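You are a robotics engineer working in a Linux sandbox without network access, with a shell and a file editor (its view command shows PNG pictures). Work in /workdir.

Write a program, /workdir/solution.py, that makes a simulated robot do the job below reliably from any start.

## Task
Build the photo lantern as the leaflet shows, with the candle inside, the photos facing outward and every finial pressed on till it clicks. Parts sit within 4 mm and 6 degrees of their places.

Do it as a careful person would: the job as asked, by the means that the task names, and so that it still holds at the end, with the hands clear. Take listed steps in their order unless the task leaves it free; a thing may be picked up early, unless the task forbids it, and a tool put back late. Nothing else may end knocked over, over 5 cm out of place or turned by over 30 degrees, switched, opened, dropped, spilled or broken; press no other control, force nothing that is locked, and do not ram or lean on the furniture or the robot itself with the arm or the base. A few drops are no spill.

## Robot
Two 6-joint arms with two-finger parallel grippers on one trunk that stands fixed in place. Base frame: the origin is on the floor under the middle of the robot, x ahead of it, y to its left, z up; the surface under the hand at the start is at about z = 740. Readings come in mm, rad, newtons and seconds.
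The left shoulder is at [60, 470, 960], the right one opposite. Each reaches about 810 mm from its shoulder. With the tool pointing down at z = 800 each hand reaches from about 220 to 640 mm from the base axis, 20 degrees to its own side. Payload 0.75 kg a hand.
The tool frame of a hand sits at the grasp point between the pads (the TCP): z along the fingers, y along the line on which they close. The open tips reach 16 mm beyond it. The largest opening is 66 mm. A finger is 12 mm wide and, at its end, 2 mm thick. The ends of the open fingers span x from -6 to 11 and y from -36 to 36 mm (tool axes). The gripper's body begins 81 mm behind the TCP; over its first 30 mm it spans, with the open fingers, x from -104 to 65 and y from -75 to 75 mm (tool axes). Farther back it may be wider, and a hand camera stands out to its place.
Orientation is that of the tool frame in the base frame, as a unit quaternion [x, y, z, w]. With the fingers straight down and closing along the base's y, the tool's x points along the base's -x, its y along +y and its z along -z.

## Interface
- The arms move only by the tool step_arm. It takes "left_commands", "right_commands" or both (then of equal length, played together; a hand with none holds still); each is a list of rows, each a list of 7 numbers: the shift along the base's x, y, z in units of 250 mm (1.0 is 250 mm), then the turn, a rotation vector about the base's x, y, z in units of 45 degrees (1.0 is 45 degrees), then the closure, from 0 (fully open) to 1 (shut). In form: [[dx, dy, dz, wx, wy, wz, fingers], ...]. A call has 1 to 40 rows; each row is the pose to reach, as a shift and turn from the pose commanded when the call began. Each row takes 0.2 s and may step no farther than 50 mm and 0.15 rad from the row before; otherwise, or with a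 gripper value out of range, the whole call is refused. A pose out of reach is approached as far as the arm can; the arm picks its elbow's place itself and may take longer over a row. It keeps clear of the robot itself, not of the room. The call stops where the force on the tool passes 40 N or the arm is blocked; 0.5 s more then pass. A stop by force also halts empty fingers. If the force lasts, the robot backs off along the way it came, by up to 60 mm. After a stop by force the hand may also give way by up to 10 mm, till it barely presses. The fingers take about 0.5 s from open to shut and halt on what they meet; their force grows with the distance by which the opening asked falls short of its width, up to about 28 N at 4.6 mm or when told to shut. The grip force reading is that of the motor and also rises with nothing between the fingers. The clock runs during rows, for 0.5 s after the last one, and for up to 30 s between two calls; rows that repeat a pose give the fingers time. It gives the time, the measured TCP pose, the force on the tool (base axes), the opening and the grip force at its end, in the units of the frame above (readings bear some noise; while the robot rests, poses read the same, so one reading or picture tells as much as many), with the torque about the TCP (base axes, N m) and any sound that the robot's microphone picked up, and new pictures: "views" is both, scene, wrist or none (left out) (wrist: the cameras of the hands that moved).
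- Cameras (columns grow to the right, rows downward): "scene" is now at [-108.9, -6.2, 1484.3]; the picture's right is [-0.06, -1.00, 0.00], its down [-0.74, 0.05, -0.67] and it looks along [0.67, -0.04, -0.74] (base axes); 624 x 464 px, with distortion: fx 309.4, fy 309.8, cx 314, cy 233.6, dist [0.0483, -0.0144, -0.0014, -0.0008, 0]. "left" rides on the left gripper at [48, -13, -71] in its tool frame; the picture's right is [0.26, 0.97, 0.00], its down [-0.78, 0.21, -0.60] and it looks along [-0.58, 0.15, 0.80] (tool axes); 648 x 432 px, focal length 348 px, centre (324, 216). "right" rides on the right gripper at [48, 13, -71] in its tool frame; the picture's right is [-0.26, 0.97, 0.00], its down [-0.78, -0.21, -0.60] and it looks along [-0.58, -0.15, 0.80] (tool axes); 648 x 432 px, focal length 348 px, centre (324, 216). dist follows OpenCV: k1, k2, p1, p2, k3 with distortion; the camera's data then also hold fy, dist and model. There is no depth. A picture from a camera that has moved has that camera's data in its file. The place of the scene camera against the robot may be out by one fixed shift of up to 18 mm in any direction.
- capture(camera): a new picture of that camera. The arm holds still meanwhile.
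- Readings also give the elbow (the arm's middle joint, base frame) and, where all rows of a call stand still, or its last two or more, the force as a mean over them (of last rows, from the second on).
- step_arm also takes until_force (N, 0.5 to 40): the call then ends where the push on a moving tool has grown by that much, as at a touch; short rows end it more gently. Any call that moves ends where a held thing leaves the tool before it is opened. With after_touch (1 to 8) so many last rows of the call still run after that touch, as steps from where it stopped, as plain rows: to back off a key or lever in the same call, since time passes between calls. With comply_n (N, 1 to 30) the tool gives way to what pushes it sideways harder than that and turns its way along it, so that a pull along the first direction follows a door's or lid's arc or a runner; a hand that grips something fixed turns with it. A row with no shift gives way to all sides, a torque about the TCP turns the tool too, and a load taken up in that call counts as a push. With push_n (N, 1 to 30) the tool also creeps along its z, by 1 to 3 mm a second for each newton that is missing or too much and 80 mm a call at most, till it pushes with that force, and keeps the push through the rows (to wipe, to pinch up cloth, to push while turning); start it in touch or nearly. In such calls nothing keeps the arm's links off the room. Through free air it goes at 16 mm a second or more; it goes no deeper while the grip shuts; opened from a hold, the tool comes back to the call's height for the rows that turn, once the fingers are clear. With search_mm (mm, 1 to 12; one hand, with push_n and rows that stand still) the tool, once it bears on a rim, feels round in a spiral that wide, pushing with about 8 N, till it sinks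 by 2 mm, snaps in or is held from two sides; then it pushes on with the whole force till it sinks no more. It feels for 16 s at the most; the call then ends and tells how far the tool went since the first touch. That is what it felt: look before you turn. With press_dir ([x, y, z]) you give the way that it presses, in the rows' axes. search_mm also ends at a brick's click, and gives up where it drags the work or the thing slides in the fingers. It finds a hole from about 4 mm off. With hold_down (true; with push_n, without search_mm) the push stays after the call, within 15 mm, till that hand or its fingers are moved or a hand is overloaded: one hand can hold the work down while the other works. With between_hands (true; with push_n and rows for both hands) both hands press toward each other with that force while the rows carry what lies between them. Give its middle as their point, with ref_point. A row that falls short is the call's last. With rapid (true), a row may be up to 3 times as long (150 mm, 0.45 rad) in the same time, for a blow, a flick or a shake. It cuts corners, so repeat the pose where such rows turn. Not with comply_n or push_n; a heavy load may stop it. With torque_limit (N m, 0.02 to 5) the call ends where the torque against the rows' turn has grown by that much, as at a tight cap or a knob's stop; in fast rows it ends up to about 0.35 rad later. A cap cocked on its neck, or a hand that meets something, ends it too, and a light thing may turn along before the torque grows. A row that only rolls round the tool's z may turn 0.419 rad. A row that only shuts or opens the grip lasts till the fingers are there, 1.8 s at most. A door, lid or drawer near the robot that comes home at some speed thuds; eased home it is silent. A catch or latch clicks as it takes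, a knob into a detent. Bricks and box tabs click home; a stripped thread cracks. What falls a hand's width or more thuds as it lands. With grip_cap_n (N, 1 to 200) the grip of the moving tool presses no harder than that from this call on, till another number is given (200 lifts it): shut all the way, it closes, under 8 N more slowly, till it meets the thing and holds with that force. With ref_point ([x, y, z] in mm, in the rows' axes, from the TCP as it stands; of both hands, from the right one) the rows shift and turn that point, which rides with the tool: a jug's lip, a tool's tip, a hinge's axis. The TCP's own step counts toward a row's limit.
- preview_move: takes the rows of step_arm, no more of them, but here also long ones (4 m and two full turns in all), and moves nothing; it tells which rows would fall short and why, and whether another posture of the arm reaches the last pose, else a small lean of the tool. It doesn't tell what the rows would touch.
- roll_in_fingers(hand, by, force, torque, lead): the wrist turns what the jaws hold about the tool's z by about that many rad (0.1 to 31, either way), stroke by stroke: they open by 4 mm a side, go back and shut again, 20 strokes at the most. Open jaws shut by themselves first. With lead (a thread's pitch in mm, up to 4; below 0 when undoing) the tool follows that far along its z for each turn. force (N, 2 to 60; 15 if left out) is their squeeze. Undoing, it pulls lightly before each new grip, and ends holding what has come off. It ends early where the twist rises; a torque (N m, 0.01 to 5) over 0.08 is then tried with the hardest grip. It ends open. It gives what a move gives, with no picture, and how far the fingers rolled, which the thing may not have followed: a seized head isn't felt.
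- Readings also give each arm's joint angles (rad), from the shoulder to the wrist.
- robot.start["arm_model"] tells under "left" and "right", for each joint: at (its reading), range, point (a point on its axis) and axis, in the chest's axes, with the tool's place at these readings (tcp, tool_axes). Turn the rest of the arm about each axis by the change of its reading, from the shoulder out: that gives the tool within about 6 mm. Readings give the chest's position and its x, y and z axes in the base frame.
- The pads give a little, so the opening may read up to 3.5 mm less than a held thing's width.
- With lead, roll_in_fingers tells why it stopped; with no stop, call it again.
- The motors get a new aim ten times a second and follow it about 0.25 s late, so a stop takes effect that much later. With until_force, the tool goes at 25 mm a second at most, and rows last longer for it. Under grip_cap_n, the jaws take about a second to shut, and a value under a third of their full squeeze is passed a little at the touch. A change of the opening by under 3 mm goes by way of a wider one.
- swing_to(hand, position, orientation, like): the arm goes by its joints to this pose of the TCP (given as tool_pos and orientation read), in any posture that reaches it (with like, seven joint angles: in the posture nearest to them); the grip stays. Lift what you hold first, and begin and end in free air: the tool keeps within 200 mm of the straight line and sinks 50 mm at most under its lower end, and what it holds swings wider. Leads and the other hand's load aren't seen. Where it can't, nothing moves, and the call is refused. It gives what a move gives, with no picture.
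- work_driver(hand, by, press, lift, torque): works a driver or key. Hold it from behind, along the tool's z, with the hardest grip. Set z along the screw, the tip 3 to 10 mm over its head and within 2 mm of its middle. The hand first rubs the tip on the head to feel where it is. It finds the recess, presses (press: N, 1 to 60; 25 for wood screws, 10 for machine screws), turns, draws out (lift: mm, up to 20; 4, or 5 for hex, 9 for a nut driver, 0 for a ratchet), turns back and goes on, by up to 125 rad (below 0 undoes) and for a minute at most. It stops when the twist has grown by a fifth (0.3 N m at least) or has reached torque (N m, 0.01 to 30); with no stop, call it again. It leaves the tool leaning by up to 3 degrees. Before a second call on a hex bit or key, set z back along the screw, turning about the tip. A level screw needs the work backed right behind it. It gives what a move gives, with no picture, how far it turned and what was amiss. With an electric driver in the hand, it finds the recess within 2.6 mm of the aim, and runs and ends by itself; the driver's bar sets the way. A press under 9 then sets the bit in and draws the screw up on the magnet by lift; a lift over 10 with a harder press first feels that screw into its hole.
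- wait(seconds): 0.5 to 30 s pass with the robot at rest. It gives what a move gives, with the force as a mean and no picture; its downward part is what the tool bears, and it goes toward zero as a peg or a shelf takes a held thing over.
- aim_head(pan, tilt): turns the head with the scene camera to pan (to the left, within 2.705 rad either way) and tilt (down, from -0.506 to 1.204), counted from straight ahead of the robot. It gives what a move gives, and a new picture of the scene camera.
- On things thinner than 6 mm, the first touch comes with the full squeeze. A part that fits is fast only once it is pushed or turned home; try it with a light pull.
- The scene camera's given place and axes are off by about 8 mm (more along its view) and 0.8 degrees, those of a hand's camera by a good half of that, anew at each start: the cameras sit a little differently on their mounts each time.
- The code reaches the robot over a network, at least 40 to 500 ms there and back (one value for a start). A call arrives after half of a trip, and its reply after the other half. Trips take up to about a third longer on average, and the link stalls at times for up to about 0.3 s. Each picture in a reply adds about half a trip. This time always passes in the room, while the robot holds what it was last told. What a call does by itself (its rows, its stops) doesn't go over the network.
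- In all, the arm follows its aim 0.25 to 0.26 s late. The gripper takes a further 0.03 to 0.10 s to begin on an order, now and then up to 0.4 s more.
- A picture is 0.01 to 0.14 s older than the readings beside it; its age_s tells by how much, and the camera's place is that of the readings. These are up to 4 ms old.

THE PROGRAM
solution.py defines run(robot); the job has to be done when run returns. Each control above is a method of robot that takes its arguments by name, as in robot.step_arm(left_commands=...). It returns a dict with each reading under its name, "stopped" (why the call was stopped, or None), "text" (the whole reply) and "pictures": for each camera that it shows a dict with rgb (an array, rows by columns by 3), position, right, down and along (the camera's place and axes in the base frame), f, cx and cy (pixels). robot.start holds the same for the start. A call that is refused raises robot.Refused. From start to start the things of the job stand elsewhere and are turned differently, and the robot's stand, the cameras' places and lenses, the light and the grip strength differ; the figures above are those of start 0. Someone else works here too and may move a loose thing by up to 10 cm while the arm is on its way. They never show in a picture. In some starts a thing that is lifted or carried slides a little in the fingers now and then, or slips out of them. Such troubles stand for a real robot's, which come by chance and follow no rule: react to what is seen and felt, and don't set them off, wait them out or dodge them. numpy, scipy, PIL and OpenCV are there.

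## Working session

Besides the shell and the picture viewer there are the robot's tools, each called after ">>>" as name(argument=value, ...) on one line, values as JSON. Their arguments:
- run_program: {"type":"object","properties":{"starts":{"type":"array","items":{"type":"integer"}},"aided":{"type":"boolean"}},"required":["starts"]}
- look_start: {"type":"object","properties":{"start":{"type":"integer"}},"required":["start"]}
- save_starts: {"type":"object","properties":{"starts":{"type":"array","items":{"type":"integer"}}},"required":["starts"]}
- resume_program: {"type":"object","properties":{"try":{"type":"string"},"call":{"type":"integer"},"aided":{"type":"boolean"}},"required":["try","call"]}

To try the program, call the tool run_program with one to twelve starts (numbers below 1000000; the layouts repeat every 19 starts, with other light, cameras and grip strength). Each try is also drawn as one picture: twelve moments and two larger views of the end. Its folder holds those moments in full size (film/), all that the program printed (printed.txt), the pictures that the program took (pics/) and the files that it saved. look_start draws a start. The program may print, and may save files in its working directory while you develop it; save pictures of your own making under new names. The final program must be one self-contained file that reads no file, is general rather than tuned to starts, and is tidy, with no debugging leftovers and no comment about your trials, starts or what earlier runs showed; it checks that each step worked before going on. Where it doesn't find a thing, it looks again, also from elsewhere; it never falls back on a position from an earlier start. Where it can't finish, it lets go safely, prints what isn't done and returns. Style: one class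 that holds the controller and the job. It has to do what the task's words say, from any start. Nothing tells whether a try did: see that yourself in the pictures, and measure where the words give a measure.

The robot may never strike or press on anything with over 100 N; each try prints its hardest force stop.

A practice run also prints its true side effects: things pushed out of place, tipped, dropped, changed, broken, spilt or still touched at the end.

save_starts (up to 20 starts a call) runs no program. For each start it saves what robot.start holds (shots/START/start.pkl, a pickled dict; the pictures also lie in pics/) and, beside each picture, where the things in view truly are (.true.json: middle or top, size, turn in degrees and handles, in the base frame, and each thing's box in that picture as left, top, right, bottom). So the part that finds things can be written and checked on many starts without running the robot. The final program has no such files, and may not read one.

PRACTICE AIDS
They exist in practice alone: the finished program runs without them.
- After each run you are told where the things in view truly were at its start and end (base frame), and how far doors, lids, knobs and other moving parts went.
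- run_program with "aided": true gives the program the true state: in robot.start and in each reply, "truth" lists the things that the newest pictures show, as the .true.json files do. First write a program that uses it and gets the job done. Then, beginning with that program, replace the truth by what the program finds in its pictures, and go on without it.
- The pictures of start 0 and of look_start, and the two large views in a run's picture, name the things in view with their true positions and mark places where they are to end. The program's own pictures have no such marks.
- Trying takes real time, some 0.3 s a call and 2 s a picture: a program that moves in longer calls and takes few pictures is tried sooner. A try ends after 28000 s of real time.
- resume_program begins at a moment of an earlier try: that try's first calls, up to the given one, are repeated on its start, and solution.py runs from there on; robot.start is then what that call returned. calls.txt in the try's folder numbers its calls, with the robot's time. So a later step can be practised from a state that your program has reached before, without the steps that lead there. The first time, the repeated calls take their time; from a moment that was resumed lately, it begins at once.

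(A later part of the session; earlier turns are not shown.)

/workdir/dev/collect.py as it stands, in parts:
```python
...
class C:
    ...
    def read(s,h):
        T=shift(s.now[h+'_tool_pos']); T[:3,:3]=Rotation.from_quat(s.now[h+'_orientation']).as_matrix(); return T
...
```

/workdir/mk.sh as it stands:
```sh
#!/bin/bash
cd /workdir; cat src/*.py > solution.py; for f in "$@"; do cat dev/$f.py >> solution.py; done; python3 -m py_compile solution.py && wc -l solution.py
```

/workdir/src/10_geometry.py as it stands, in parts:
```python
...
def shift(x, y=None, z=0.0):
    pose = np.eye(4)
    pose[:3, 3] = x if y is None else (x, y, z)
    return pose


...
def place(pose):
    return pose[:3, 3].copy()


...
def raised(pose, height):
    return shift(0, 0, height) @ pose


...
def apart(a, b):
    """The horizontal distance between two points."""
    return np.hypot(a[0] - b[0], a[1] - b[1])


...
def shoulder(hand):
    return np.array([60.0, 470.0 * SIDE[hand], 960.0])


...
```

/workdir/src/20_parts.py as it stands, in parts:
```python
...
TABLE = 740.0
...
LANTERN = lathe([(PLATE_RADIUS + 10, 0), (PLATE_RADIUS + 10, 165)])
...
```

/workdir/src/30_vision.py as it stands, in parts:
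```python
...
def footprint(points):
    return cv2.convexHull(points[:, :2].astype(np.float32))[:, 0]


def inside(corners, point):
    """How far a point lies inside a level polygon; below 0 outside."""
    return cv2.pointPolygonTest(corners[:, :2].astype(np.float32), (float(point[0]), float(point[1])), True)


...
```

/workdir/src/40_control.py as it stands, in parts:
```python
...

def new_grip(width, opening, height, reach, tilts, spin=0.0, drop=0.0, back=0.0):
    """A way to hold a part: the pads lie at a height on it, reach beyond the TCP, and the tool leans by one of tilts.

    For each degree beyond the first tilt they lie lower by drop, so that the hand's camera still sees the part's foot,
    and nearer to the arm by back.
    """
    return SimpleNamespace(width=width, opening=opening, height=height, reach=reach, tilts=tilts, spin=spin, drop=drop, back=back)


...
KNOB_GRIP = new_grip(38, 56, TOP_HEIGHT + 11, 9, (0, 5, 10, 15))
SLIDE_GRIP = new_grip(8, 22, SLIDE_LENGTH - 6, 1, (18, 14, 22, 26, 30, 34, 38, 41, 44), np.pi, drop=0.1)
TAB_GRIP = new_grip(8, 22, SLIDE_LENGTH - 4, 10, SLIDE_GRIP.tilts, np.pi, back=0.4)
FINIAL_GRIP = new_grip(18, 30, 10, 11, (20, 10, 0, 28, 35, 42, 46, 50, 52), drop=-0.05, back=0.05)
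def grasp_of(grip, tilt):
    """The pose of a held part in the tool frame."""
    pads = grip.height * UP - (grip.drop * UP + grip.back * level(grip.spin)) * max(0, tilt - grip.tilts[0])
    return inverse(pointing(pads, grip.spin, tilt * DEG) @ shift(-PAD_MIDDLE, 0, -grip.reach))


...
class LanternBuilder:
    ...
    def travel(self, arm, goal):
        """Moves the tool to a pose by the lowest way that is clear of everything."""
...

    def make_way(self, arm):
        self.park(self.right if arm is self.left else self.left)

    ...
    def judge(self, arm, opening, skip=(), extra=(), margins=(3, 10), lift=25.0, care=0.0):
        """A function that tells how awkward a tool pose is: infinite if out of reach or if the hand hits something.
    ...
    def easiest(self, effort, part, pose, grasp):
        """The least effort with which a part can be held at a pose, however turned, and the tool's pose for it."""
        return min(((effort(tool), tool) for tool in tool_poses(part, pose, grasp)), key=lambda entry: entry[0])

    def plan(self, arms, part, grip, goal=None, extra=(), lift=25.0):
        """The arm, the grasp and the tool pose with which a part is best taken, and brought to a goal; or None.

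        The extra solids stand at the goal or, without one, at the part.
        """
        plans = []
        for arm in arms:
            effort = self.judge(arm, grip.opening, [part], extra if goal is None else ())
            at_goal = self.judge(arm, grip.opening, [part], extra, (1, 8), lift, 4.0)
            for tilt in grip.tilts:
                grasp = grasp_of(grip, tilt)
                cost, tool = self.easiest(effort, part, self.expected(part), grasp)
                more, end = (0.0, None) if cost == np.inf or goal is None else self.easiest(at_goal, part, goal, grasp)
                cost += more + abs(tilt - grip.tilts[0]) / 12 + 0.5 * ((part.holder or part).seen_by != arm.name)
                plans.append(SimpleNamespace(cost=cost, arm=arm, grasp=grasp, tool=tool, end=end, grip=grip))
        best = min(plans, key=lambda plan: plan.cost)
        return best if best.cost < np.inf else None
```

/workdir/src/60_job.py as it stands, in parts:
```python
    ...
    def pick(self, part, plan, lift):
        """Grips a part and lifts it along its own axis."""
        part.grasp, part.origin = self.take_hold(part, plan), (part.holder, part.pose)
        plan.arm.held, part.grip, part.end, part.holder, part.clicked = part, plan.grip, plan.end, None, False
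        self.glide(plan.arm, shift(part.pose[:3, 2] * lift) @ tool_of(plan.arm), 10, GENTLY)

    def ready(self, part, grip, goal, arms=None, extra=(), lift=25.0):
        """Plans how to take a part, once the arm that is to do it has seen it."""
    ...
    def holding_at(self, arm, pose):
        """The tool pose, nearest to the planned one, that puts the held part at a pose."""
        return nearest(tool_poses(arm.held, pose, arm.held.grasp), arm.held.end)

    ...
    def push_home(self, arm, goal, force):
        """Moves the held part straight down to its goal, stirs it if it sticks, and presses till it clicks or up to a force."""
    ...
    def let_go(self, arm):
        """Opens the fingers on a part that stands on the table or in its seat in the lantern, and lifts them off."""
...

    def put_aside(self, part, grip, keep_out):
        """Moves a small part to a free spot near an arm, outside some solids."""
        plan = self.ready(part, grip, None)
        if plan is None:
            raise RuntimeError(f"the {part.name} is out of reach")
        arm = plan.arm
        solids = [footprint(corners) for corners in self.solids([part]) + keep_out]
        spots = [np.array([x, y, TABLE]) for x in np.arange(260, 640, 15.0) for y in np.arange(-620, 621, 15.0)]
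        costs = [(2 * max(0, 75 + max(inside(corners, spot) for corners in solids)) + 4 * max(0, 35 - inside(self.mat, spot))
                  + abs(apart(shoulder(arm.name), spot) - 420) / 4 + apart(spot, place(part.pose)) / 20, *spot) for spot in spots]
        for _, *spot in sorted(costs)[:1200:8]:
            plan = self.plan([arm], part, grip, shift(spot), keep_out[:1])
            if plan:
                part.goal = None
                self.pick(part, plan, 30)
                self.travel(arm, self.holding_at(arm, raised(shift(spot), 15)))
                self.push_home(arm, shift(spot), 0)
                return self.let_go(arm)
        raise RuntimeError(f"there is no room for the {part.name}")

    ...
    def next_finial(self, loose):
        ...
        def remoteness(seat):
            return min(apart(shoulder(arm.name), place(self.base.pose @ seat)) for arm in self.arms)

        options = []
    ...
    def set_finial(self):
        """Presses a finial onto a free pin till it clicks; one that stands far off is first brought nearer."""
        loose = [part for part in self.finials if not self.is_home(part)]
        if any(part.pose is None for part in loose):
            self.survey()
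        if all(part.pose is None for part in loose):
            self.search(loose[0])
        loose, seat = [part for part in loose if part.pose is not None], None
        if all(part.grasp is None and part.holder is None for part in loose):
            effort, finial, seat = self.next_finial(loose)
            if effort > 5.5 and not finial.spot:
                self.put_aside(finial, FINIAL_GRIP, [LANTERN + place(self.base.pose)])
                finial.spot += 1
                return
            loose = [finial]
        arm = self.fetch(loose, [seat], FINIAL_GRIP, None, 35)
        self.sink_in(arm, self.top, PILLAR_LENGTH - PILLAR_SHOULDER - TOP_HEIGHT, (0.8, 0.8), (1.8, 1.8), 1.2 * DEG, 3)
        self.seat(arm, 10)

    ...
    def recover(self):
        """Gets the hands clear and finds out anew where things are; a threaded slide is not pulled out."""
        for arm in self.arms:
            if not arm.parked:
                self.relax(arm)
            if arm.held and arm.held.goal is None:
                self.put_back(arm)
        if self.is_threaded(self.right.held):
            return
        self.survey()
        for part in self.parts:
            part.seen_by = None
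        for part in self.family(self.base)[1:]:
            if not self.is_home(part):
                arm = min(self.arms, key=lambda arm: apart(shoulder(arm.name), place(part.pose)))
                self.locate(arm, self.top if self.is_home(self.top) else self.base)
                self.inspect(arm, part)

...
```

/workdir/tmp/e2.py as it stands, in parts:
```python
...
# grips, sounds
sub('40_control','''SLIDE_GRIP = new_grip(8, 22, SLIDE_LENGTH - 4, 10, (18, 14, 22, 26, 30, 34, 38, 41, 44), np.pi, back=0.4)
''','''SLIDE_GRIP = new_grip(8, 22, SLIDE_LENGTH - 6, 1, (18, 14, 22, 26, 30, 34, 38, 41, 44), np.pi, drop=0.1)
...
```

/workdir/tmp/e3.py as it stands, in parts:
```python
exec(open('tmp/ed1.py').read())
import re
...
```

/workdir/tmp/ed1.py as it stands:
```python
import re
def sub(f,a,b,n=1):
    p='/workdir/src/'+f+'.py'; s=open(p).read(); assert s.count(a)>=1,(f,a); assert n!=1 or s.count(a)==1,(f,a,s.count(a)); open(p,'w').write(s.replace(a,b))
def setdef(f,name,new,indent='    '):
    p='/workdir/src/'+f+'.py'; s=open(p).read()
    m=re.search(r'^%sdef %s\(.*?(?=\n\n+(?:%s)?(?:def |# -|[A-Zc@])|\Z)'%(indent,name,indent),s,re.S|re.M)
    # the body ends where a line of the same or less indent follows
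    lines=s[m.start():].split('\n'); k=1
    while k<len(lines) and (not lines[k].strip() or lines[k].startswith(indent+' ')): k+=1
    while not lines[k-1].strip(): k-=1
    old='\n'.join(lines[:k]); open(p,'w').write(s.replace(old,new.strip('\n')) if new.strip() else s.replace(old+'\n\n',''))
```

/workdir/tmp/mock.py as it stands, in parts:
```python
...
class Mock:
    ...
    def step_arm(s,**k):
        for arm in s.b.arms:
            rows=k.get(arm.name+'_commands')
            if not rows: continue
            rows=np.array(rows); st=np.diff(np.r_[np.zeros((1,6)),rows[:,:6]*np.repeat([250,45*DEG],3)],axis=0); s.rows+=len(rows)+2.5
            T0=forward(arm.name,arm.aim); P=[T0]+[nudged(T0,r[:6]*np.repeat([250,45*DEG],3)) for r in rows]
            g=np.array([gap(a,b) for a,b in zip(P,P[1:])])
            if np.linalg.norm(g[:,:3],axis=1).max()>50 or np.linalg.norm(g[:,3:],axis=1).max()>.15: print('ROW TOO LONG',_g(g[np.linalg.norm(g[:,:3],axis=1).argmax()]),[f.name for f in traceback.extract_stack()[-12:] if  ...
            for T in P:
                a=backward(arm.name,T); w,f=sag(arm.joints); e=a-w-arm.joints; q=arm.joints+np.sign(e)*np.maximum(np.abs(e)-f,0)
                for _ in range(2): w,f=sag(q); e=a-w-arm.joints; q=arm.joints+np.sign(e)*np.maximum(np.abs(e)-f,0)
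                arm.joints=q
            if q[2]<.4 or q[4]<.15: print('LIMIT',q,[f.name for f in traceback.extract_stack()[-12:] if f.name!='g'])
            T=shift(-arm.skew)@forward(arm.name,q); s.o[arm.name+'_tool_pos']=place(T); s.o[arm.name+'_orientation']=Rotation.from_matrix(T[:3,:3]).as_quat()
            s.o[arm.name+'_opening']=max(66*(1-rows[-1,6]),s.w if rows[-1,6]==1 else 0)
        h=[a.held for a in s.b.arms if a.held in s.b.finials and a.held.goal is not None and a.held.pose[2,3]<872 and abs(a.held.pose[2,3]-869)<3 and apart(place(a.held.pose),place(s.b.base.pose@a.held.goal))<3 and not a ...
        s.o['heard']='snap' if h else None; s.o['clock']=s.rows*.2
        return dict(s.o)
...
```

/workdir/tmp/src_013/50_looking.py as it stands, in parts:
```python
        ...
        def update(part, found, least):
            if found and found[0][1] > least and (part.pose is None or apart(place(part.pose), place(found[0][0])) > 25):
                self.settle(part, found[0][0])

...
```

```bash
cd /workdir && grep -n "STEP set_slide" -A25 tmp/mock0.txt | head -60 | cut -c1-200; WHY=1 python3 tmp/mock.py 0 2>&1 | grep -v Trouble | cut -c1-200 | head -50; grep -n "def finger" -A32 src/20_parts.py; grep -n "SLIDE" src/20_parts.py
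```

```text
440:[189/2] STEP set_slide clock 517.3000000000001 real 9
441-[189/2] set_slide
442-[189/2] turn_lantern 6.369034138467122
443-[189/2] take_hold top .
444-[190/2] !! step_arm None {'heard': None}
445-[190/2] set_fingers left 56 -> 56.0
446-[191/2] !! step_arm None {'heard': None}
447-[191/2] travel left [366.2  10.9 930.5] -> [ 0.  0.  0.  0. -0. -0.] F [ 0.8 -0.2 -0.7]
448-[192/2] !! step_arm None {'heard': None}
449-[192/2] glide left [366.2  10.9 890.5] 14 -> [ 0. -0.  0. -0. -0. -0.] F [ 0.8 -0.2 -0.7]
450-[192/2] align left [366.2  10.9 890.5] 1.8 0.020943951023931952 2 -> [ 0. -0.  0. -0. -0. -0.] F [ 0.8 -0.2 -0.7]
451-[193/2] !! step_arm None {'heard': None}
452-[194/2] !! step_arm None {'heard': None}
453-[194/2] set_fingers left 0 -> 38
454-[195/2] !! step_arm None {'heard': None}
455-[195/2] press 2.5 [ 0.6 -0.9  3.8 -0.4 -0.3 -0. ] F [ 0.8 -0.2 -0.7]
456-[195/2] glide left [365.2   9.8 890.5] 16 [-0.  -0.  -2.5] -> [ 0.6 -0.9  3.8 -0.4 -0.3 -0. ] F [ 0.8 -0.2 -0.7]
457-[196/2] !! step_arm None {'heard': None}
458-[197/2] !! step_arm None {'heard': None}
459-[197/2] set_fingers left 56 -> 56.0
460-[198/2] !! step_arm None {'heard': None}
461-[198/2] glide left [364.6  10.7 931.7] 14 -> [ 0. -0.  0. -0. -0.  0.] F [ 0.8 -0.2 -0.7]
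462-[198/2] plan . slide 2 . [299.   43.2 756.8] . 125.7 -> None
463-[198/2] plan . slide 4 . [299.   43.2 756.8] . 125.7 -> None
464-[198/2] TROUBLE RuntimeError("the next part can't be brought to its place") ['set_slide', 'fetch']
465-[198/2] STEP recover clock 533.8000000000001 real 9
--
468:[199/2] STEP set_slide clock 534.7 real 9
469-[199/2] set_slide
470-[199/2] turn_lantern 6.371008010011389
471-[199/2] plan . slide 2 . [299.   43.2 756.8] . 125.7 -> None
472-[199/2] locate right slide rack
473-[200/2] !! step_arm None {'heard': None}
474-[200/2] travel left [ 300.  470. 1080.] -> [-0.  0.  0.  0. -0.  0.] F [ 0.8 -0.2 -0.7]
475-[201/2] !! step_arm None {'heard': None}
476-[201/2] set_fingers right 66.0 -> 66.0
477-[202/2] !! step_arm None {'heard': None}
478-[202/2] travel right [ 483.7 -351.9  934.1] -> [-0. -0. -0. -0.  0. -0.] F [ 0.2 -0.6 -0.9]
479-[202/2] plan . slide 2 . [299.   43.2 756.8] . 125.7 -> None
480-[202/2] plan . slide 4 . [299.   43.2 756.8] . 125.7 -> None
481-[202/2] TROUBLE RuntimeError("the next part can't be brought to its place") ['set_slide', 'fetch']
482-[202/2] STEP recover clock 544.2 real 10
483-[202/2] recover
484-[203/2] !! step_arm None {'heard': None}
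485:[203/2] STEP set_slide clock 545.1 real 10
486-[203/2] set_slide
487-[203/2] turn_lantern 6.371008010011389
488-[203/2] plan . slide 2 . [299.   43.2 756.8] . 125.7 -> None
489-[203/2] locate right slide rack
490-[204/2] !! step_arm None {'heard': None}
491-[204/2] set_fingers right 66.0 -> 66.0
492-[205/2] !! step_arm None {'heard': None}
493-[205/2] travel right [ 483.7 -351.9  934.1] -> [-0. -0. -0. -0.  0. -0.] F [ 0.2 -0.6 -0.9]
494-[205/2] plan . slide 2 . [299.   43.2 756.8] . 125.7 -> None
495-[205/2] plan . slide 4 . [299.   43.2 756.8] . 125.7 -> None
496-[205/2] TROUBLE RuntimeError("the next part can't be brought to its place") ['set_slide', 'fetch']
497-[205/2] STEP recover clock 547.5 real 10
498-[205/2] recover
499-[206/2] !! step_arm None {'heard': None}
500:[206/2] STEP set_slide clock 548.4 real 10
Not done: 6 of the slides, turning the lantern back, 6 of the finials
0 ok calls 215 sim 561 s cpu 10 [363.3  13.1 740. ] [548, 570]
slide 1 orange [ 517.5 -254.2  746. ]
   14 [ 0.4  0.5  1.4  0.2  1.  -1.2] True q3up 1.41 room 40.7
   18 [ 0.3  0.5  1.5  0.3  1.  -1.2] True q3up 1.45 room 35.0
   22 [ 0.3  0.5  1.5  0.4  1.  -1.3] True q3up 1.49 room 28.6
   26 [ 0.3  0.5  1.6  0.5  0.9 -1.4] True q3up 1.53 room 22.0
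   30 [ 0.3  0.5  1.6  0.6  0.9 -1.5] True q3up 1.56 room 15.3
   34 [ 0.2  0.5  1.6  0.7  0.9 -1.6] True q3up 1.60 room 8.5
   38 [ 0.2  0.5  1.6  0.8  0.9 -1.7] True q3up 1.63 room 1.7
   41 [ 0.2  0.5  1.7  0.9  0.9 -1.8] True q3up 1.65 room -3.5
   44 [ 0.2  0.5  1.7  1.   0.9 -1.9] True q3up 1.67 room -8.7
slide 2 blue [ 503.5 -343.1  746. ]
   14 [ 0.2  0.4  1.6  0.3  1.  -1.4] True q3up 1.61 room 40.7 [ 1.1  0.7  1.2 -0.   1.   0. ] True q3up 0.87 room -8.9
   18 [ 0.2  0.4  1.7  0.4  1.  -1.5] True q3up 1.63 room 35.0 [ 1.1  0.6  1.3 -0.   0.9  0. ] True q3up 0.99 room -9.0
   22 [ 0.1  0.4  1.7  0.5  1.  -1.5] True q3up 1.66 room 28.6 [ 1.1  0.6  1.4 -0.   0.8  0. ] True q3up 1.11 room -9.3
   26 [ 0.1  0.4  1.7  0.5  1.  -1.6] True q3up 1.68 room 22.0 [ 1.1  0.5  1.5 -0.   0.7  0. ] True q3up 1.21 room -9.7
   30 [ 0.1  0.4  1.7  0.6  1.  -1.7] True q3up 1.70 room 15.3 [ 1.1  0.5  1.5 -0.   0.6  0. ] True q3up 1.30 room -9.9
   34 [ 0.   0.4  1.7  0.7  1.  -1.8] True q3up 1.72 room 8.5 [ 1.1  0.5  1.6 -0.   0.5  0. ] True q3up 1.39 room -10.1
   38 [ 0.   0.4  1.8  0.8  1.  -1.9] True q3up 1.74 room 1.7 [ 1.1  0.5  1.7 -0.   0.3  0. ] True q3up 1.47 room -10.1
   41 [-0.   0.5  1.8  0.9  1.  -2. ] True q3up 1.76 room -3.5 [ 1.1  0.5  1.7 -0.   0.2  0. ] True q3up 1.52 room -10.2
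   44 [-0.   0.5  1.8  0.9  1.  -2. ] True q3up 1.77 room -8.7 [ 1.1  0.5  1.7 -0.   0.2  0. ] False q3up 1.58 room -10.1
slide 3 orange [ 489.4 -431.9  746. ]
   14 [-0.   0.4  1.7  0.3  1.  -1.6] True q3up 1.71 room 68.4
   18 [-0.   0.4  1.8  0.4  1.  -1.7] True q3up 1.72 room 69.0
   22 [-0.1  0.4  1.8  0.5  1.  -1.7] True q3up 1.73 room 69.9
   26 [-0.1  0.4  1.8  0.5  1.  -1.8] True q3up 1.74 room 67.9
   30 [-0.1  0.4  1.8  0.6  1.  -1.9] True q3up 1.75 room 69.6
   34 [-0.2  0.4  1.8  0.7  1.1 -2. ] True q3up 1.76 room 71.9
   38 [-0.2  0.4  1.8  0.8  1.1 -2. ] True q3up 1.77 room 84.6
   41 [-0.2  0.4  1.8  0.8  1.1 -2.1] True q3up 1.77 room 81.3
   44 [-0.2  0.5  1.8  0.9  1.1 -2.1] True q3up 1.78 room 84.6
slide 4 blue [ 592.6 -266.1  746. ]
   14 [ 0.3  0.8  1.   0.2  1.3 -1.2] True q3up 0.95 room 40.7
   18 [ 0.3  0.8  1.   0.3  1.2 -1.2] True q3up 1.01 room 35.0
   22 [ 0.2  0.8  1.1  0.4  1.2 -1.3] True q3up 1.06 room 28.6
   26 [ 0.2  0.7  1.1  0.5  1.1 -1.4] True q3up 1.11 room 22.0
   30 [ 0.2  0.7  1.2  0.6  1.1 -1.4] True q3up 1.15 room 15.3
   34 [ 0.2  0.7  1.2  0.6  1.1 -1.5] True q3up 1.19 room 8.5
   38 [ 0.2  0.7  1.2  0.7  1.1 -1.6] True q3up 1.22 room 1.7
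   41 [ 0.1  0.7  1.3  0.8  1.1 -1.6] True q3up 1.25 room -3.5
   44 [ 0.1  0.7  1.3  0.9  1.1 -1.7] True q3up 1.27 room -8.7
slide 5 green [ 578.5 -354.9  746. ]
   14 [ 0.1  0.7  1.2  0.3  1.2 -1.4] True q3up 1.20 room 40.7
   18 [ 0.1  0.7  1.3  0.3  1.2 -1.4] True q3up 1.23 room 35.0
   22 [ 0.1  0.6  1.3  0.4  1.1 -1.5] True q3up 1.26 room 28.6
   26 [ 0.1  0.6  1.3  0.5  1.1 -1.6] True q3up 1.29 room 22.0
   30 [ 0.   0.6  1.3  0.6  1.1 -1.6] True q3up 1.31 room 15.3
   34 [ 0.   0.7  1.4  0.7  1.1 -1.7] True q3up 1.33 room 8.5
   38 [-0.   0.7  1.4  0.7  1.1 -1.8] True q3up 1.35 room 1.7
94:def finger(opening, side, depths=(16.3, -55.0), steps=2):
95-    """Points on one finger, in sections across it."""
96-    (z0, *tip), (z1, *root) = FINGER_SECTIONS
97-    points = []
98-    for z in depths:
99-        xs, ys = np.array(tip) + (np.array(root) - tip) * (max(z, -60) - z0) / (z1 - z0)
100-        points += [(x, side * (y + opening / 2), z) for x in np.linspace(*xs, steps) for y in np.linspace(*ys, steps)]
101-    return np.array(points)
102-
103-
104-def filled(xs, ys, zs, step=7.0):
105-    """Points on the faces of a box."""
106-    points = np.array(list(product(*(np.linspace(a, b, int((b - a) / step) + 2) for a, b in (xs, ys, zs)))))
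107-    return points[((points == points.min(0)) | (points == points.max(0))).any(1)]
108-
109-
110-def hand_points(hand, opening):
111-    """Points on the fingers, the camera and the body of a hand; all but the fingers with room to spare."""
112-    camera_y = -15 * SIDE[hand]
113-    return np.concatenate([finger(opening, side, np.r_[16.3:-30:-4, -36:-80:-8], 4) for side in (1, -1)]
114-                          + [filled((40, 70), (camera_y - 15, camera_y + 15), (-95, -64)),
115-                             filled((-24, 24), (-79, 79), (-111, -77), 9),
116-                             filled((-108, -50), (-26, 26), (-135, -96), 9),
117-                             lathe([(50, z) for z in np.arange(-120, -260, -12)], 30)])
11:SLIDE_WIDTH, SLIDE_THICKNESS, SLIDE_BODY, SLIDE_LENGTH = 63.8, 2.9, 113.7, 127.0
69:SLIDES = {colour: shape(colour, block(SLIDE_WIDTH, SLIDE_THICKNESS, 0, SLIDE_BODY),
70:                        block(TAB_WIDTH, TAB_THICKNESS, SLIDE_BODY, SLIDE_LENGTH))
72:ANY_SLIDE = shape("card", *SLIDES["blue"].solids)
74:SLIDE_RACK = shape("rack", block(270, 124, 0, RACK_HEIGHT))
76:SLIDE_PLACES = [shift(x, y, 6) for y in (-38, 38) for x in (-90, 0, 90)]
83:SLIDE_SEATS = [TOP_SEAT @ turn_z((k + 2) * SIXTH) @ shift(0, -SLOT_CIRCLE, TOP_HEIGHT - SLIDE_BODY) for k in range(6)]
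85:SLIDE_ORDER = ("blue", "orange", "green") * 2
```

```bash
cd /workdir && cat > tmp/e4.py <<'E'
exec(open('tmp/ed1.py').read())
sub('40_control','''tilts, spin=0.0, drop=0.0, back=0.0):''','''tilts, spin=0.0, drop=0.0, back=0.0, short=0.0):''')
sub('40_control','''    and nearer to the arm by back.
''','''    and nearer to the arm by back. The fingers bring the part to its goal, or to short above it.
''')
sub('40_control','''spin=spin, drop=drop, back=back)''','''spin=spin, drop=drop, back=back,
                           short=short)''')
sub('40_control','''np.pi, drop=0.1)''','''np.pi, drop=0.1, short=12)''')
sub('40_control','''extra, (1, 8), lift, 4.0)''','''extra, (1, 8), lift - grip.short, 4.0)''')
sub('40_control','''self.easiest(at_goal, part, goal, grasp)''','''self.easiest(at_goal, part, raised(goal, grip.short), grasp)''')
s=open('tmp/mock.py').read()
s=s.replace("s.o['heard']='snap' if h else None;","s.o.pop('heard',0); s.o.update({'heard':'snap'} if h else {});")
open('tmp/mock.py','w').write(s)
E
python3 tmp/e4.py; ./mk.sh trace; cat > tmp/mall.sh <<'E'
cd /workdir; (python3 tmp/mock.py 0 1 2 3 4 5 6 7 8 9 > tmp/m1.txt 2>&1 &  python3 tmp/mock.py 10 11 12 13 14 15 16 17 18 > tmp/m2.txt 2>&1; wait) ; cat tmp/m1.txt tmp/m2.txt | grep -v "is built" | uniq -c | cut -c1-200
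E
bash tmp/mall.sh
```

```text
1992 solution.py
      1 0 ok calls 517 sim 1308 s cpu 19 [363.4  12.9 740. ] [549, 570]
      1 1 ok calls 526 sim 1324 s cpu 20 [355.5  20.8 740. ] [538, 573]
      1 SEARCH finial 6
      1 2 ok calls 539 sim 1342 s cpu 20 [339.6  28.6 740. ] [523, 572]
      1 SEARCH finial 6
      1 3 ok calls 508 sim 1251 s cpu 19 [363.8  12.3 740. ] [549, 570]
      1 SEARCH finial 6
      1 4 ok calls 498 sim 1228 s cpu 18 [339.4  21.  740. ] [529, 565]
      6 Trouble: the next part can't be brought to its place
      1 Not done: 1 of the finials
      1 5 ok calls 515 sim 1223 s cpu 22 [410.7  85.6 740. ] [520, 657]
      1 SEARCH finial 5
      1 SEARCH finial 6
      1 6 ok calls 524 sim 1293 s cpu 20 [363.3  13.1 740. ] [548, 570]
      1 SEARCH finial 6
      1 7 ok calls 526 sim 1306 s cpu 20 [356.   4. 740.] [552, 559]
      1 8 ok calls 528 sim 1299 s cpu 22 [363.3  13.1 740. ] [548, 570]
      1 9 ok calls 532 sim 1313 s cpu 22 [371.2  13.1 740. ] [553, 575]
      1 10 ok calls 513 sim 1263 s cpu 20 [363.4   4.9 740. ] [555, 564]
      1 SEARCH finial 5
      1 SEARCH finial 6
      1 11 ok calls 545 sim 1354 s cpu 19 [363.3  13.1 740. ] [548, 570]
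      1 12 ok calls 512 sim 1269 s cpu 19 [355.3  13.2 740. ] [544, 566]
      1 LIMIT [-0.4  1.   0.4 -0.1  1.6  0.5] ['set_pillar', 'sink_in', 'bring', 'travel', '_drive', 'drive', 'command', 'f', 'step_arm']
      1 SEARCH finial 6
      1 13 ok calls 521 sim 1281 s cpu 19 [364.  44. 740.] [523, 597]
      1 SEARCH finial 4
      1 SEARCH finial 5
      1 SEARCH finial 6
      1 14 ok calls 526 sim 1234 s cpu 17 [339.1 117.1 740. ] [450, 650]
      1 15 ok calls 507 sim 1250 s cpu 19 [364.  12. 740.] [550, 570]
      1 SEARCH finial 6
      6 Trouble: the next part can't be brought to its place
      1 Not done: 1 of the finials
      1 16 ok calls 537 sim 1295 s cpu 23 [363.1  77.1 740. ] [496, 625]
      1 SEARCH finial 6
      1 17 ok calls 528 sim 1303 s cpu 19 [339.2  29.2 740. ] [522, 572]
      1 SEARCH finial 6
      1 18 ok calls 512 sim 1254 s cpu 20 [339.4  60.8 740. ] [495, 600]
```

```bash
cd /workdir && WHYF=1 python3 tmp/mock.py 5 16 2>&1 | grep -v Trouble | cut -c1-200; grep -n "STEP set_finial" tmp/mock5.txt | head -20; tail -30 tmp/mock5.txt | cut -c1-200
```

```text
Not done: 1 of the finials
5 ok calls 515 sim 1223 s cpu 21 [410.7  85.6 740. ] [520, 657]
finial 1 [ 395.3 -214.7  740. ] False
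finial 2 [374.8 159.3 870.5] True
finial 3 [492.5  79.9 870.5] True
finial 4 [364.9  17.6 870.5] True
finial 5 [328.9  91.3 870.5] True
finial 6 [446.7  11.9 870.5] True
left 0 D 582 dir 38 True [inf 0.7 1.3 1.6 1.7 2.1 2.3 2.4 2.5]
left 1 D 507 dir 95 False [0.8 0.1 0.9 1.3 1.8 2.5 2.3 2.4 2.4]
left 2 D 442 dir 161 True [1.1 1.4 1.8 2.  2.1 2.1 2.2 2.2 2.2]
left 3 D 464 dir -129 True [0.2 0.4 1.3 1.8 2.1 2.4 2.4 2.5 2.6]
left 4 D 546 dir -68 True [0.8 0.9 0.9 1.2 1.7 2.4 2.7 2.9 3. ]
left 5 D 599 dir -14 True [inf inf 1.9 1.8 1.8 2.1 2.2 2.3 2.4]
right 0 D 700 dir -56 True [inf inf inf inf 1.4 1.2 1.5 2.1 2.3]
right 1 D 739 dir -2 False [inf inf inf inf inf inf inf inf inf]
right 2 D 704 dir 53 True [inf inf inf inf 1.8 1.3 1.5 1.9 2.1]
right 3 D 622 dir 112 True [inf inf 0.9 1.3 1.5 2.  2.2 2.3 2.4]
right 4 D 575 dir 178 True [1.8 1.8 1.9 0.9 1.4 1.9 2.9 3.4 3.7]
right 5 D 618 dir -115 True [inf inf 1.  1.  1.5 2.  2.2 2.4 2.4]
SEARCH finial 6
Not done: 1 of the finials
16 ok calls 537 sim 1295 s cpu 22 [363.1  77.1 740. ] [496, 625]
finial 1 [363.1 159.1 870.5] True
finial 2 [292.1  36.1 870.5] True
finial 3 [434.1  36.1 870.5] True
finial 4 [292.1 118.1 870.5] True
finial 5 [363.1  -4.9 870.5] True
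finial 6 [ 470. -410.  740.] False
left 0 D 514 dir 73 False [0.8 0.8 0.8 1.2 1.6 2.7 3.  3.9 4.1]
left 1 D 434 dir 136 True [1.  1.1 1.4 1.9 2.  2.1 2.1 2.2 2.2]
left 2 D 422 dir -153 True [1.1 1.3 1.7 2.  2.  2.1 2.1 2.2 2.2]
left 3 D 492 dir -88 True [0.8 0.8 0.8 1.2 1.7 3.1 3.7 4.3 3.4]
left 4 D 563 dir -33 True [1.4 1.2 1.4 1.4 1.8 2.2 2.4 3.  3.2]
left 5 D 573 dir 19 True [1.7 1.4 1.5 1.8 2.  2.2 2.3 2.3 2.4]
right 0 D 697 dir -28 False [inf inf inf inf inf inf inf inf inf]
right 1 D 698 dir 26 True [inf inf inf inf inf 2.6 2.3 2.2 2.2]
right 2 D 632 dir 82 True [inf inf 1.1 0.9 1.2 1.8 2.2 inf inf]
right 3 D 557 dir 145 True [1.2 1.2 1.4 1.8 2.  2.2 2.3 2.4 2.4]
right 4 D 555 dir -147 True [1.2 1.1 1.3 1.5 1.8 2.2 2.3 2.5 2.6]
right 5 D 629 dir -84 True [inf inf 1.1 0.9 1.2 1.8 2.2 inf inf]
531:[387/2] STEP set_finial clock 971.3000000000001 real 12
565:[405/2] STEP set_finial clock 1007.3000000000001 real 13
594:[421/2] STEP set_finial clock 1041.7 real 14
626:[439/2] STEP set_finial clock 1078.7 real 15
659:[456/2] STEP set_finial clock 1115.0 real 16
686:[469/2] STEP set_finial clock 1138.5 real 17
713:[486/2] STEP set_finial clock 1179.0 real 18
737:[499/2] STEP set_finial clock 1202.1000000000001 real 19
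744:[500/2] STEP set_finial clock 1203.0 real 19
755:[503/2] STEP set_finial clock 1206.7 real 19
766:[506/2] STEP set_finial clock 1210.0 real 20
777:[509/2] STEP set_finial clock 1213.3 real 20
788:[512/2] STEP set_finial clock 1216.6000000000001 real 21
[506/2] locate right finial 1
[507/2] set_fingers right 66.0 -> 66.0
[508/2] travel right [ 376.5 -224.6  837.8] -> [ 0.  0.  0.  0. -0. -0.] F [ 0.6 -0.1 -0.6]
[508/2] plan . finial 1 . [456.6 153.6 870.5] . 35 -> None
[508/2] TROUBLE RuntimeError("the next part can't be brought to its place") ['set_finial', 'fetch']
[508/2] STEP recover clock 1212.4 real 20
[508/2] recover
[509/2] STEP set_finial clock 1213.3 real 20
[509/2] set_finial
[509/2] plan . finial 1 . [456.6 153.6 870.5] -> None
[509/2] plan . finial 1 . [456.6 153.6 870.5] . 35 -> None
[509/2] locate right finial 1
[510/2] set_fingers right 66.0 -> 66.0
[511/2] travel right [ 376.5 -224.6  837.8] -> [ 0.  0.  0.  0. -0. -0.] F [ 0.6 -0.1 -0.6]
[511/2] plan . finial 1 . [456.6 153.6 870.5] . 35 -> None
[511/2] TROUBLE RuntimeError("the next part can't be brought to its place") ['set_finial', 'fetch']
[511/2] STEP recover clock 1215.7 real 21
[511/2] recover
[512/2] STEP set_finial clock 1216.6000000000001 real 21
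[512/2] set_finial
[512/2] plan . finial 1 . [456.6 153.6 870.5] -> None
[512/2] plan . finial 1 . [456.6 153.6 870.5] . 35 -> None
[512/2] locate right finial 1
[513/2] set_fingers right 66.0 -> 66.0
[514/2] travel right [ 376.5 -224.6  837.8] -> [ 0.  0.  0.  0. -0. -0.] F [ 0.6 -0.1 -0.6]
[514/2] plan . finial 1 . [456.6 153.6 870.5] . 35 -> None
[514/2] TROUBLE RuntimeError("the next part can't be brought to its place") ['set_finial', 'fetch']
[514/2] STEP park clock 1219.0 real 21
[514/2] STEP park clock 1219.0 real 21
[515/2] travel right [ 300. -470. 1080.] -> [-0. -0.  0. -0. -0. -0.] F [ 0.6 -0.1 -0.6]
```

```bash
cd /workdir && cat > tmp/e5.py <<'E'
exec(open('tmp/ed1.py').read())
setdef('60_job','put_aside','''
    def put_aside(self, part, grip, keep_out, taker=None):
        """Moves a small part to a free spot outside some solids, where the same arm or another one takes it easily."""
        plan = self.ready(part, grip, None)
        if plan is None:
            raise RuntimeError(f"the {part.name} is out of reach")
        arm, taker = plan.arm, taker or plan.arm
        solids = [footprint(corners) for corners in self.solids([part]) + keep_out]
        effort = self.judge(taker, grip.opening, [part], keep_out[:1])
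        spots = [np.array([x, y, TABLE]) for x in np.arange(260, 640, 15.0) for y in np.arange(-620, 621, 15.0)]
        costs = [(2 * max(0, 75 + max(inside(corners, spot) for corners in solids)) + 4 * max(0, 35 - inside(self.mat, spot))
                  + max(abs(apart(shoulder(user.name), spot) - 420) for user in (arm, taker)) / 4
                  + apart(spot, place(part.pose)) / 20, *spot) for spot in spots]
        for _, *spot in sorted(costs)[:1200:4]:
            handy = any(self.easiest(effort, part, shift(spot), grasp_of(grip, tilt))[0] < np.inf for tilt in grip.tilts)
            plan = handy and self.plan([arm], part, grip, shift(spot), keep_out[:1])
            if plan:
                part.goal = None
                self.pick(part, plan, 30)
                self.travel(arm, self.holding_at(arm, raised(shift(spot), 15)))
                self.push_home(arm, shift(spot), 0)
                return self.let_go(arm)
        raise RuntimeError(f"there is no room for the {part.name}")
''')
sub('60_job','''            return min(apart(shoulder(arm.name), place(self.base.pose @ seat)) for arm in self.arms)
''','''            return max(apart(shoulder(arm.name), place(self.base.pose @ seat)) for arm in self.arms)
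''')
sub('60_job','''            if effort > 5.5 and not finial.spot:
                self.put_aside(finial, FINIAL_GRIP, [LANTERN + place(self.base.pose)])
                finial.spot += 1
                return
''','''            if effort > 5.5 and finial.spot < (3 if effort == np.inf else 1):
                taker = self.nearest_arm(self.base.pose @ seat)
                self.put_aside(finial, FINIAL_GRIP, [LANTERN + place(self.base.pose)], taker if effort == np.inf else None)
                finial.spot += 1
                return
''')
sub('40_control','''    def make_way(self, arm):
''','''    def nearest_arm(self, pose):
        return min(self.arms, key=lambda arm: apart(shoulder(arm.name), place(pose)))

    def make_way(self, arm):
''')
sub('60_job','''arm = min(self.arms, key=lambda arm: apart(shoulder(arm.name), place(part.pose)))
                self.locate''','''arm = self.nearest_arm(part.pose)
                self.locate''')
E
python3 tmp/e5.py; ./mk.sh trace; bash tmp/mall.sh; for i in $(seq 0 18); do echo -n "$i: "; grep -E "^\S+ (put_aside finial|pick finial)" tmp/mock$i.txt | awk '{printf "%s%s ", substr($2,1,3),$4}'; grep -E "push_home .* -> True" tmp/mock$i.txt | awk '{printf "%s ", substr($3,1,1)}'; echo; done
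```

```text
1999 solution.py
      1 0 ok calls 517 sim 1311 s cpu 21 [363.4  12.9 740. ] [549, 570]
      1 1 ok calls 520 sim 1283 s cpu 20 [355.5  20.8 740. ] [538, 573]
      1 SEARCH finial 6
      1 2 ok calls 526 sim 1308 s cpu 19 [339.6  28.6 740. ] [523, 572]
      1 SEARCH finial 6
      1 3 ok calls 506 sim 1237 s cpu 18 [363.8  12.3 740. ] [549, 570]
      1 SEARCH finial 6
      1 4 ok calls 497 sim 1228 s cpu 20 [339.4  21.  740. ] [529, 565]
      1 5 ok calls 518 sim 1248 s cpu 21 [410.7  85.6 740. ] [520, 657]
      1 SEARCH finial 5
      1 SEARCH finial 6
      1 6 ok calls 511 sim 1257 s cpu 18 [363.3  13.1 740. ] [548, 570]
      1 SEARCH finial 6
      1 7 ok calls 525 sim 1306 s cpu 19 [356.   4. 740.] [552, 559]
      1 8 ok calls 515 sim 1269 s cpu 19 [363.3  13.1 740. ] [548, 570]
      1 9 ok calls 519 sim 1292 s cpu 19 [371.2  13.1 740. ] [553, 575]
      1 10 ok calls 514 sim 1268 s cpu 22 [363.4   4.9 740. ] [555, 564]
      1 SEARCH finial 5
      1 SEARCH finial 6
      1 11 ok calls 531 sim 1316 s cpu 18 [363.3  13.1 740. ] [548, 570]
      1 12 ok calls 510 sim 1259 s cpu 19 [355.3  13.2 740. ] [544, 566]
      1 LIMIT [-0.4  1.   0.4 -0.1  1.6  0.5] ['set_pillar', 'sink_in', 'bring', 'travel', '_drive', 'drive', 'command', 'f', 'step_arm']
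      1 SEARCH finial 6
      1 13 ok calls 507 sim 1245 s cpu 18 [364.  44. 740.] [523, 597]
      1 SEARCH finial 4
      1 SEARCH finial 5
      1 SEARCH finial 6
      1 14 ok calls 511 sim 1207 s cpu 16 [339.1 117.1 740. ] [450, 650]
      1 15 ok calls 508 sim 1249 s cpu 18 [364.  12. 740.] [550, 570]
      1 SEARCH finial 6
      1 16 ok calls 542 sim 1323 s cpu 22 [363.1  77.1 740. ] [496, 625]
      1 SEARCH finial 6
      1 17 ok calls 528 sim 1302 s cpu 18 [339.2  29.2 740. ] [522, 572]
      1 SEARCH finial 6
      1 18 ok calls 491 sim 1187 s cpu 18 [339.4  60.8 740. ] [495, 600]
0: pic5 pic2 pic6 pic3 pic4 put1 pic1 pic1 r r r r r r 
1: put3 pic3 put4 pic4 pic3 pic5 pic4 pic6 pic2 pic1 l l r r r r 
2: put1 pic1 put3 pic3 pic3 pic1 pic4 pic5 pic2 pic6 l r r r r r 
3: pic5 pic4 pic3 pic1 pic2 pic6 l r r r r r 
4: pic5 pic4 pic1 pic2 pic3 put6 pic6 pic6 r r r r r r 
5: put3 pic3 pic3 pic6 pic4 pic1 put2 pic2 pic2 put5 pic5 pic5 l r r r r r 
6: put1 pic1 put2 pic2 pic2 pic1 pic4 pic3 pic5 pic6 l r r r r r 
7: put2 pic2 pic2 pic5 pic1 pic3 pic4 pic6 l r r r r r 
8: put2 pic2 put3 pic3 pic2 pic3 pic6 pic5 pic1 pic4 l r r r r r 
9: put2 pic2 pic2 pic4 pic5 pic3 pic6 pic1 r r r r r r 
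10: pic5 pic6 pic2 pic3 pic4 put1 pic1 pic1 r r r r r r 
11: put1 pic1 pic1 pic2 pic3 pic4 pic5 pic6 l r r r r r 
12: pic4 pic5 pic6 pic3 pic2 pic1 l r r r r r 
13: pic3 pic5 pic1 pic4 pic2 pic6 l r l r r r 
14: put2 pic2 pic1 pic2 pic3 pic4 pic5 pic6 l l l r r r 
15: put2 pic2 pic2 pic4 pic6 pic1 pic3 put5 pic5 pic5 l r l r r r 
16: put3 pic3 pic3 pic4 pic5 pic2 put1 pic1 pic1 put6 pic6 pic6 r r r r r l 
17: put3 pic3 pic3 pic5 pic4 pic1 pic2 pic6 l r r r r r 
18: put3 pic3 pic1 pic5 pic4 pic3 pic2 pic6 l l l r r r 
```

```bash
cd /workdir && rm -rf tmp/src_017 && cp -r src tmp/src_017
```

```text
(no output)
```

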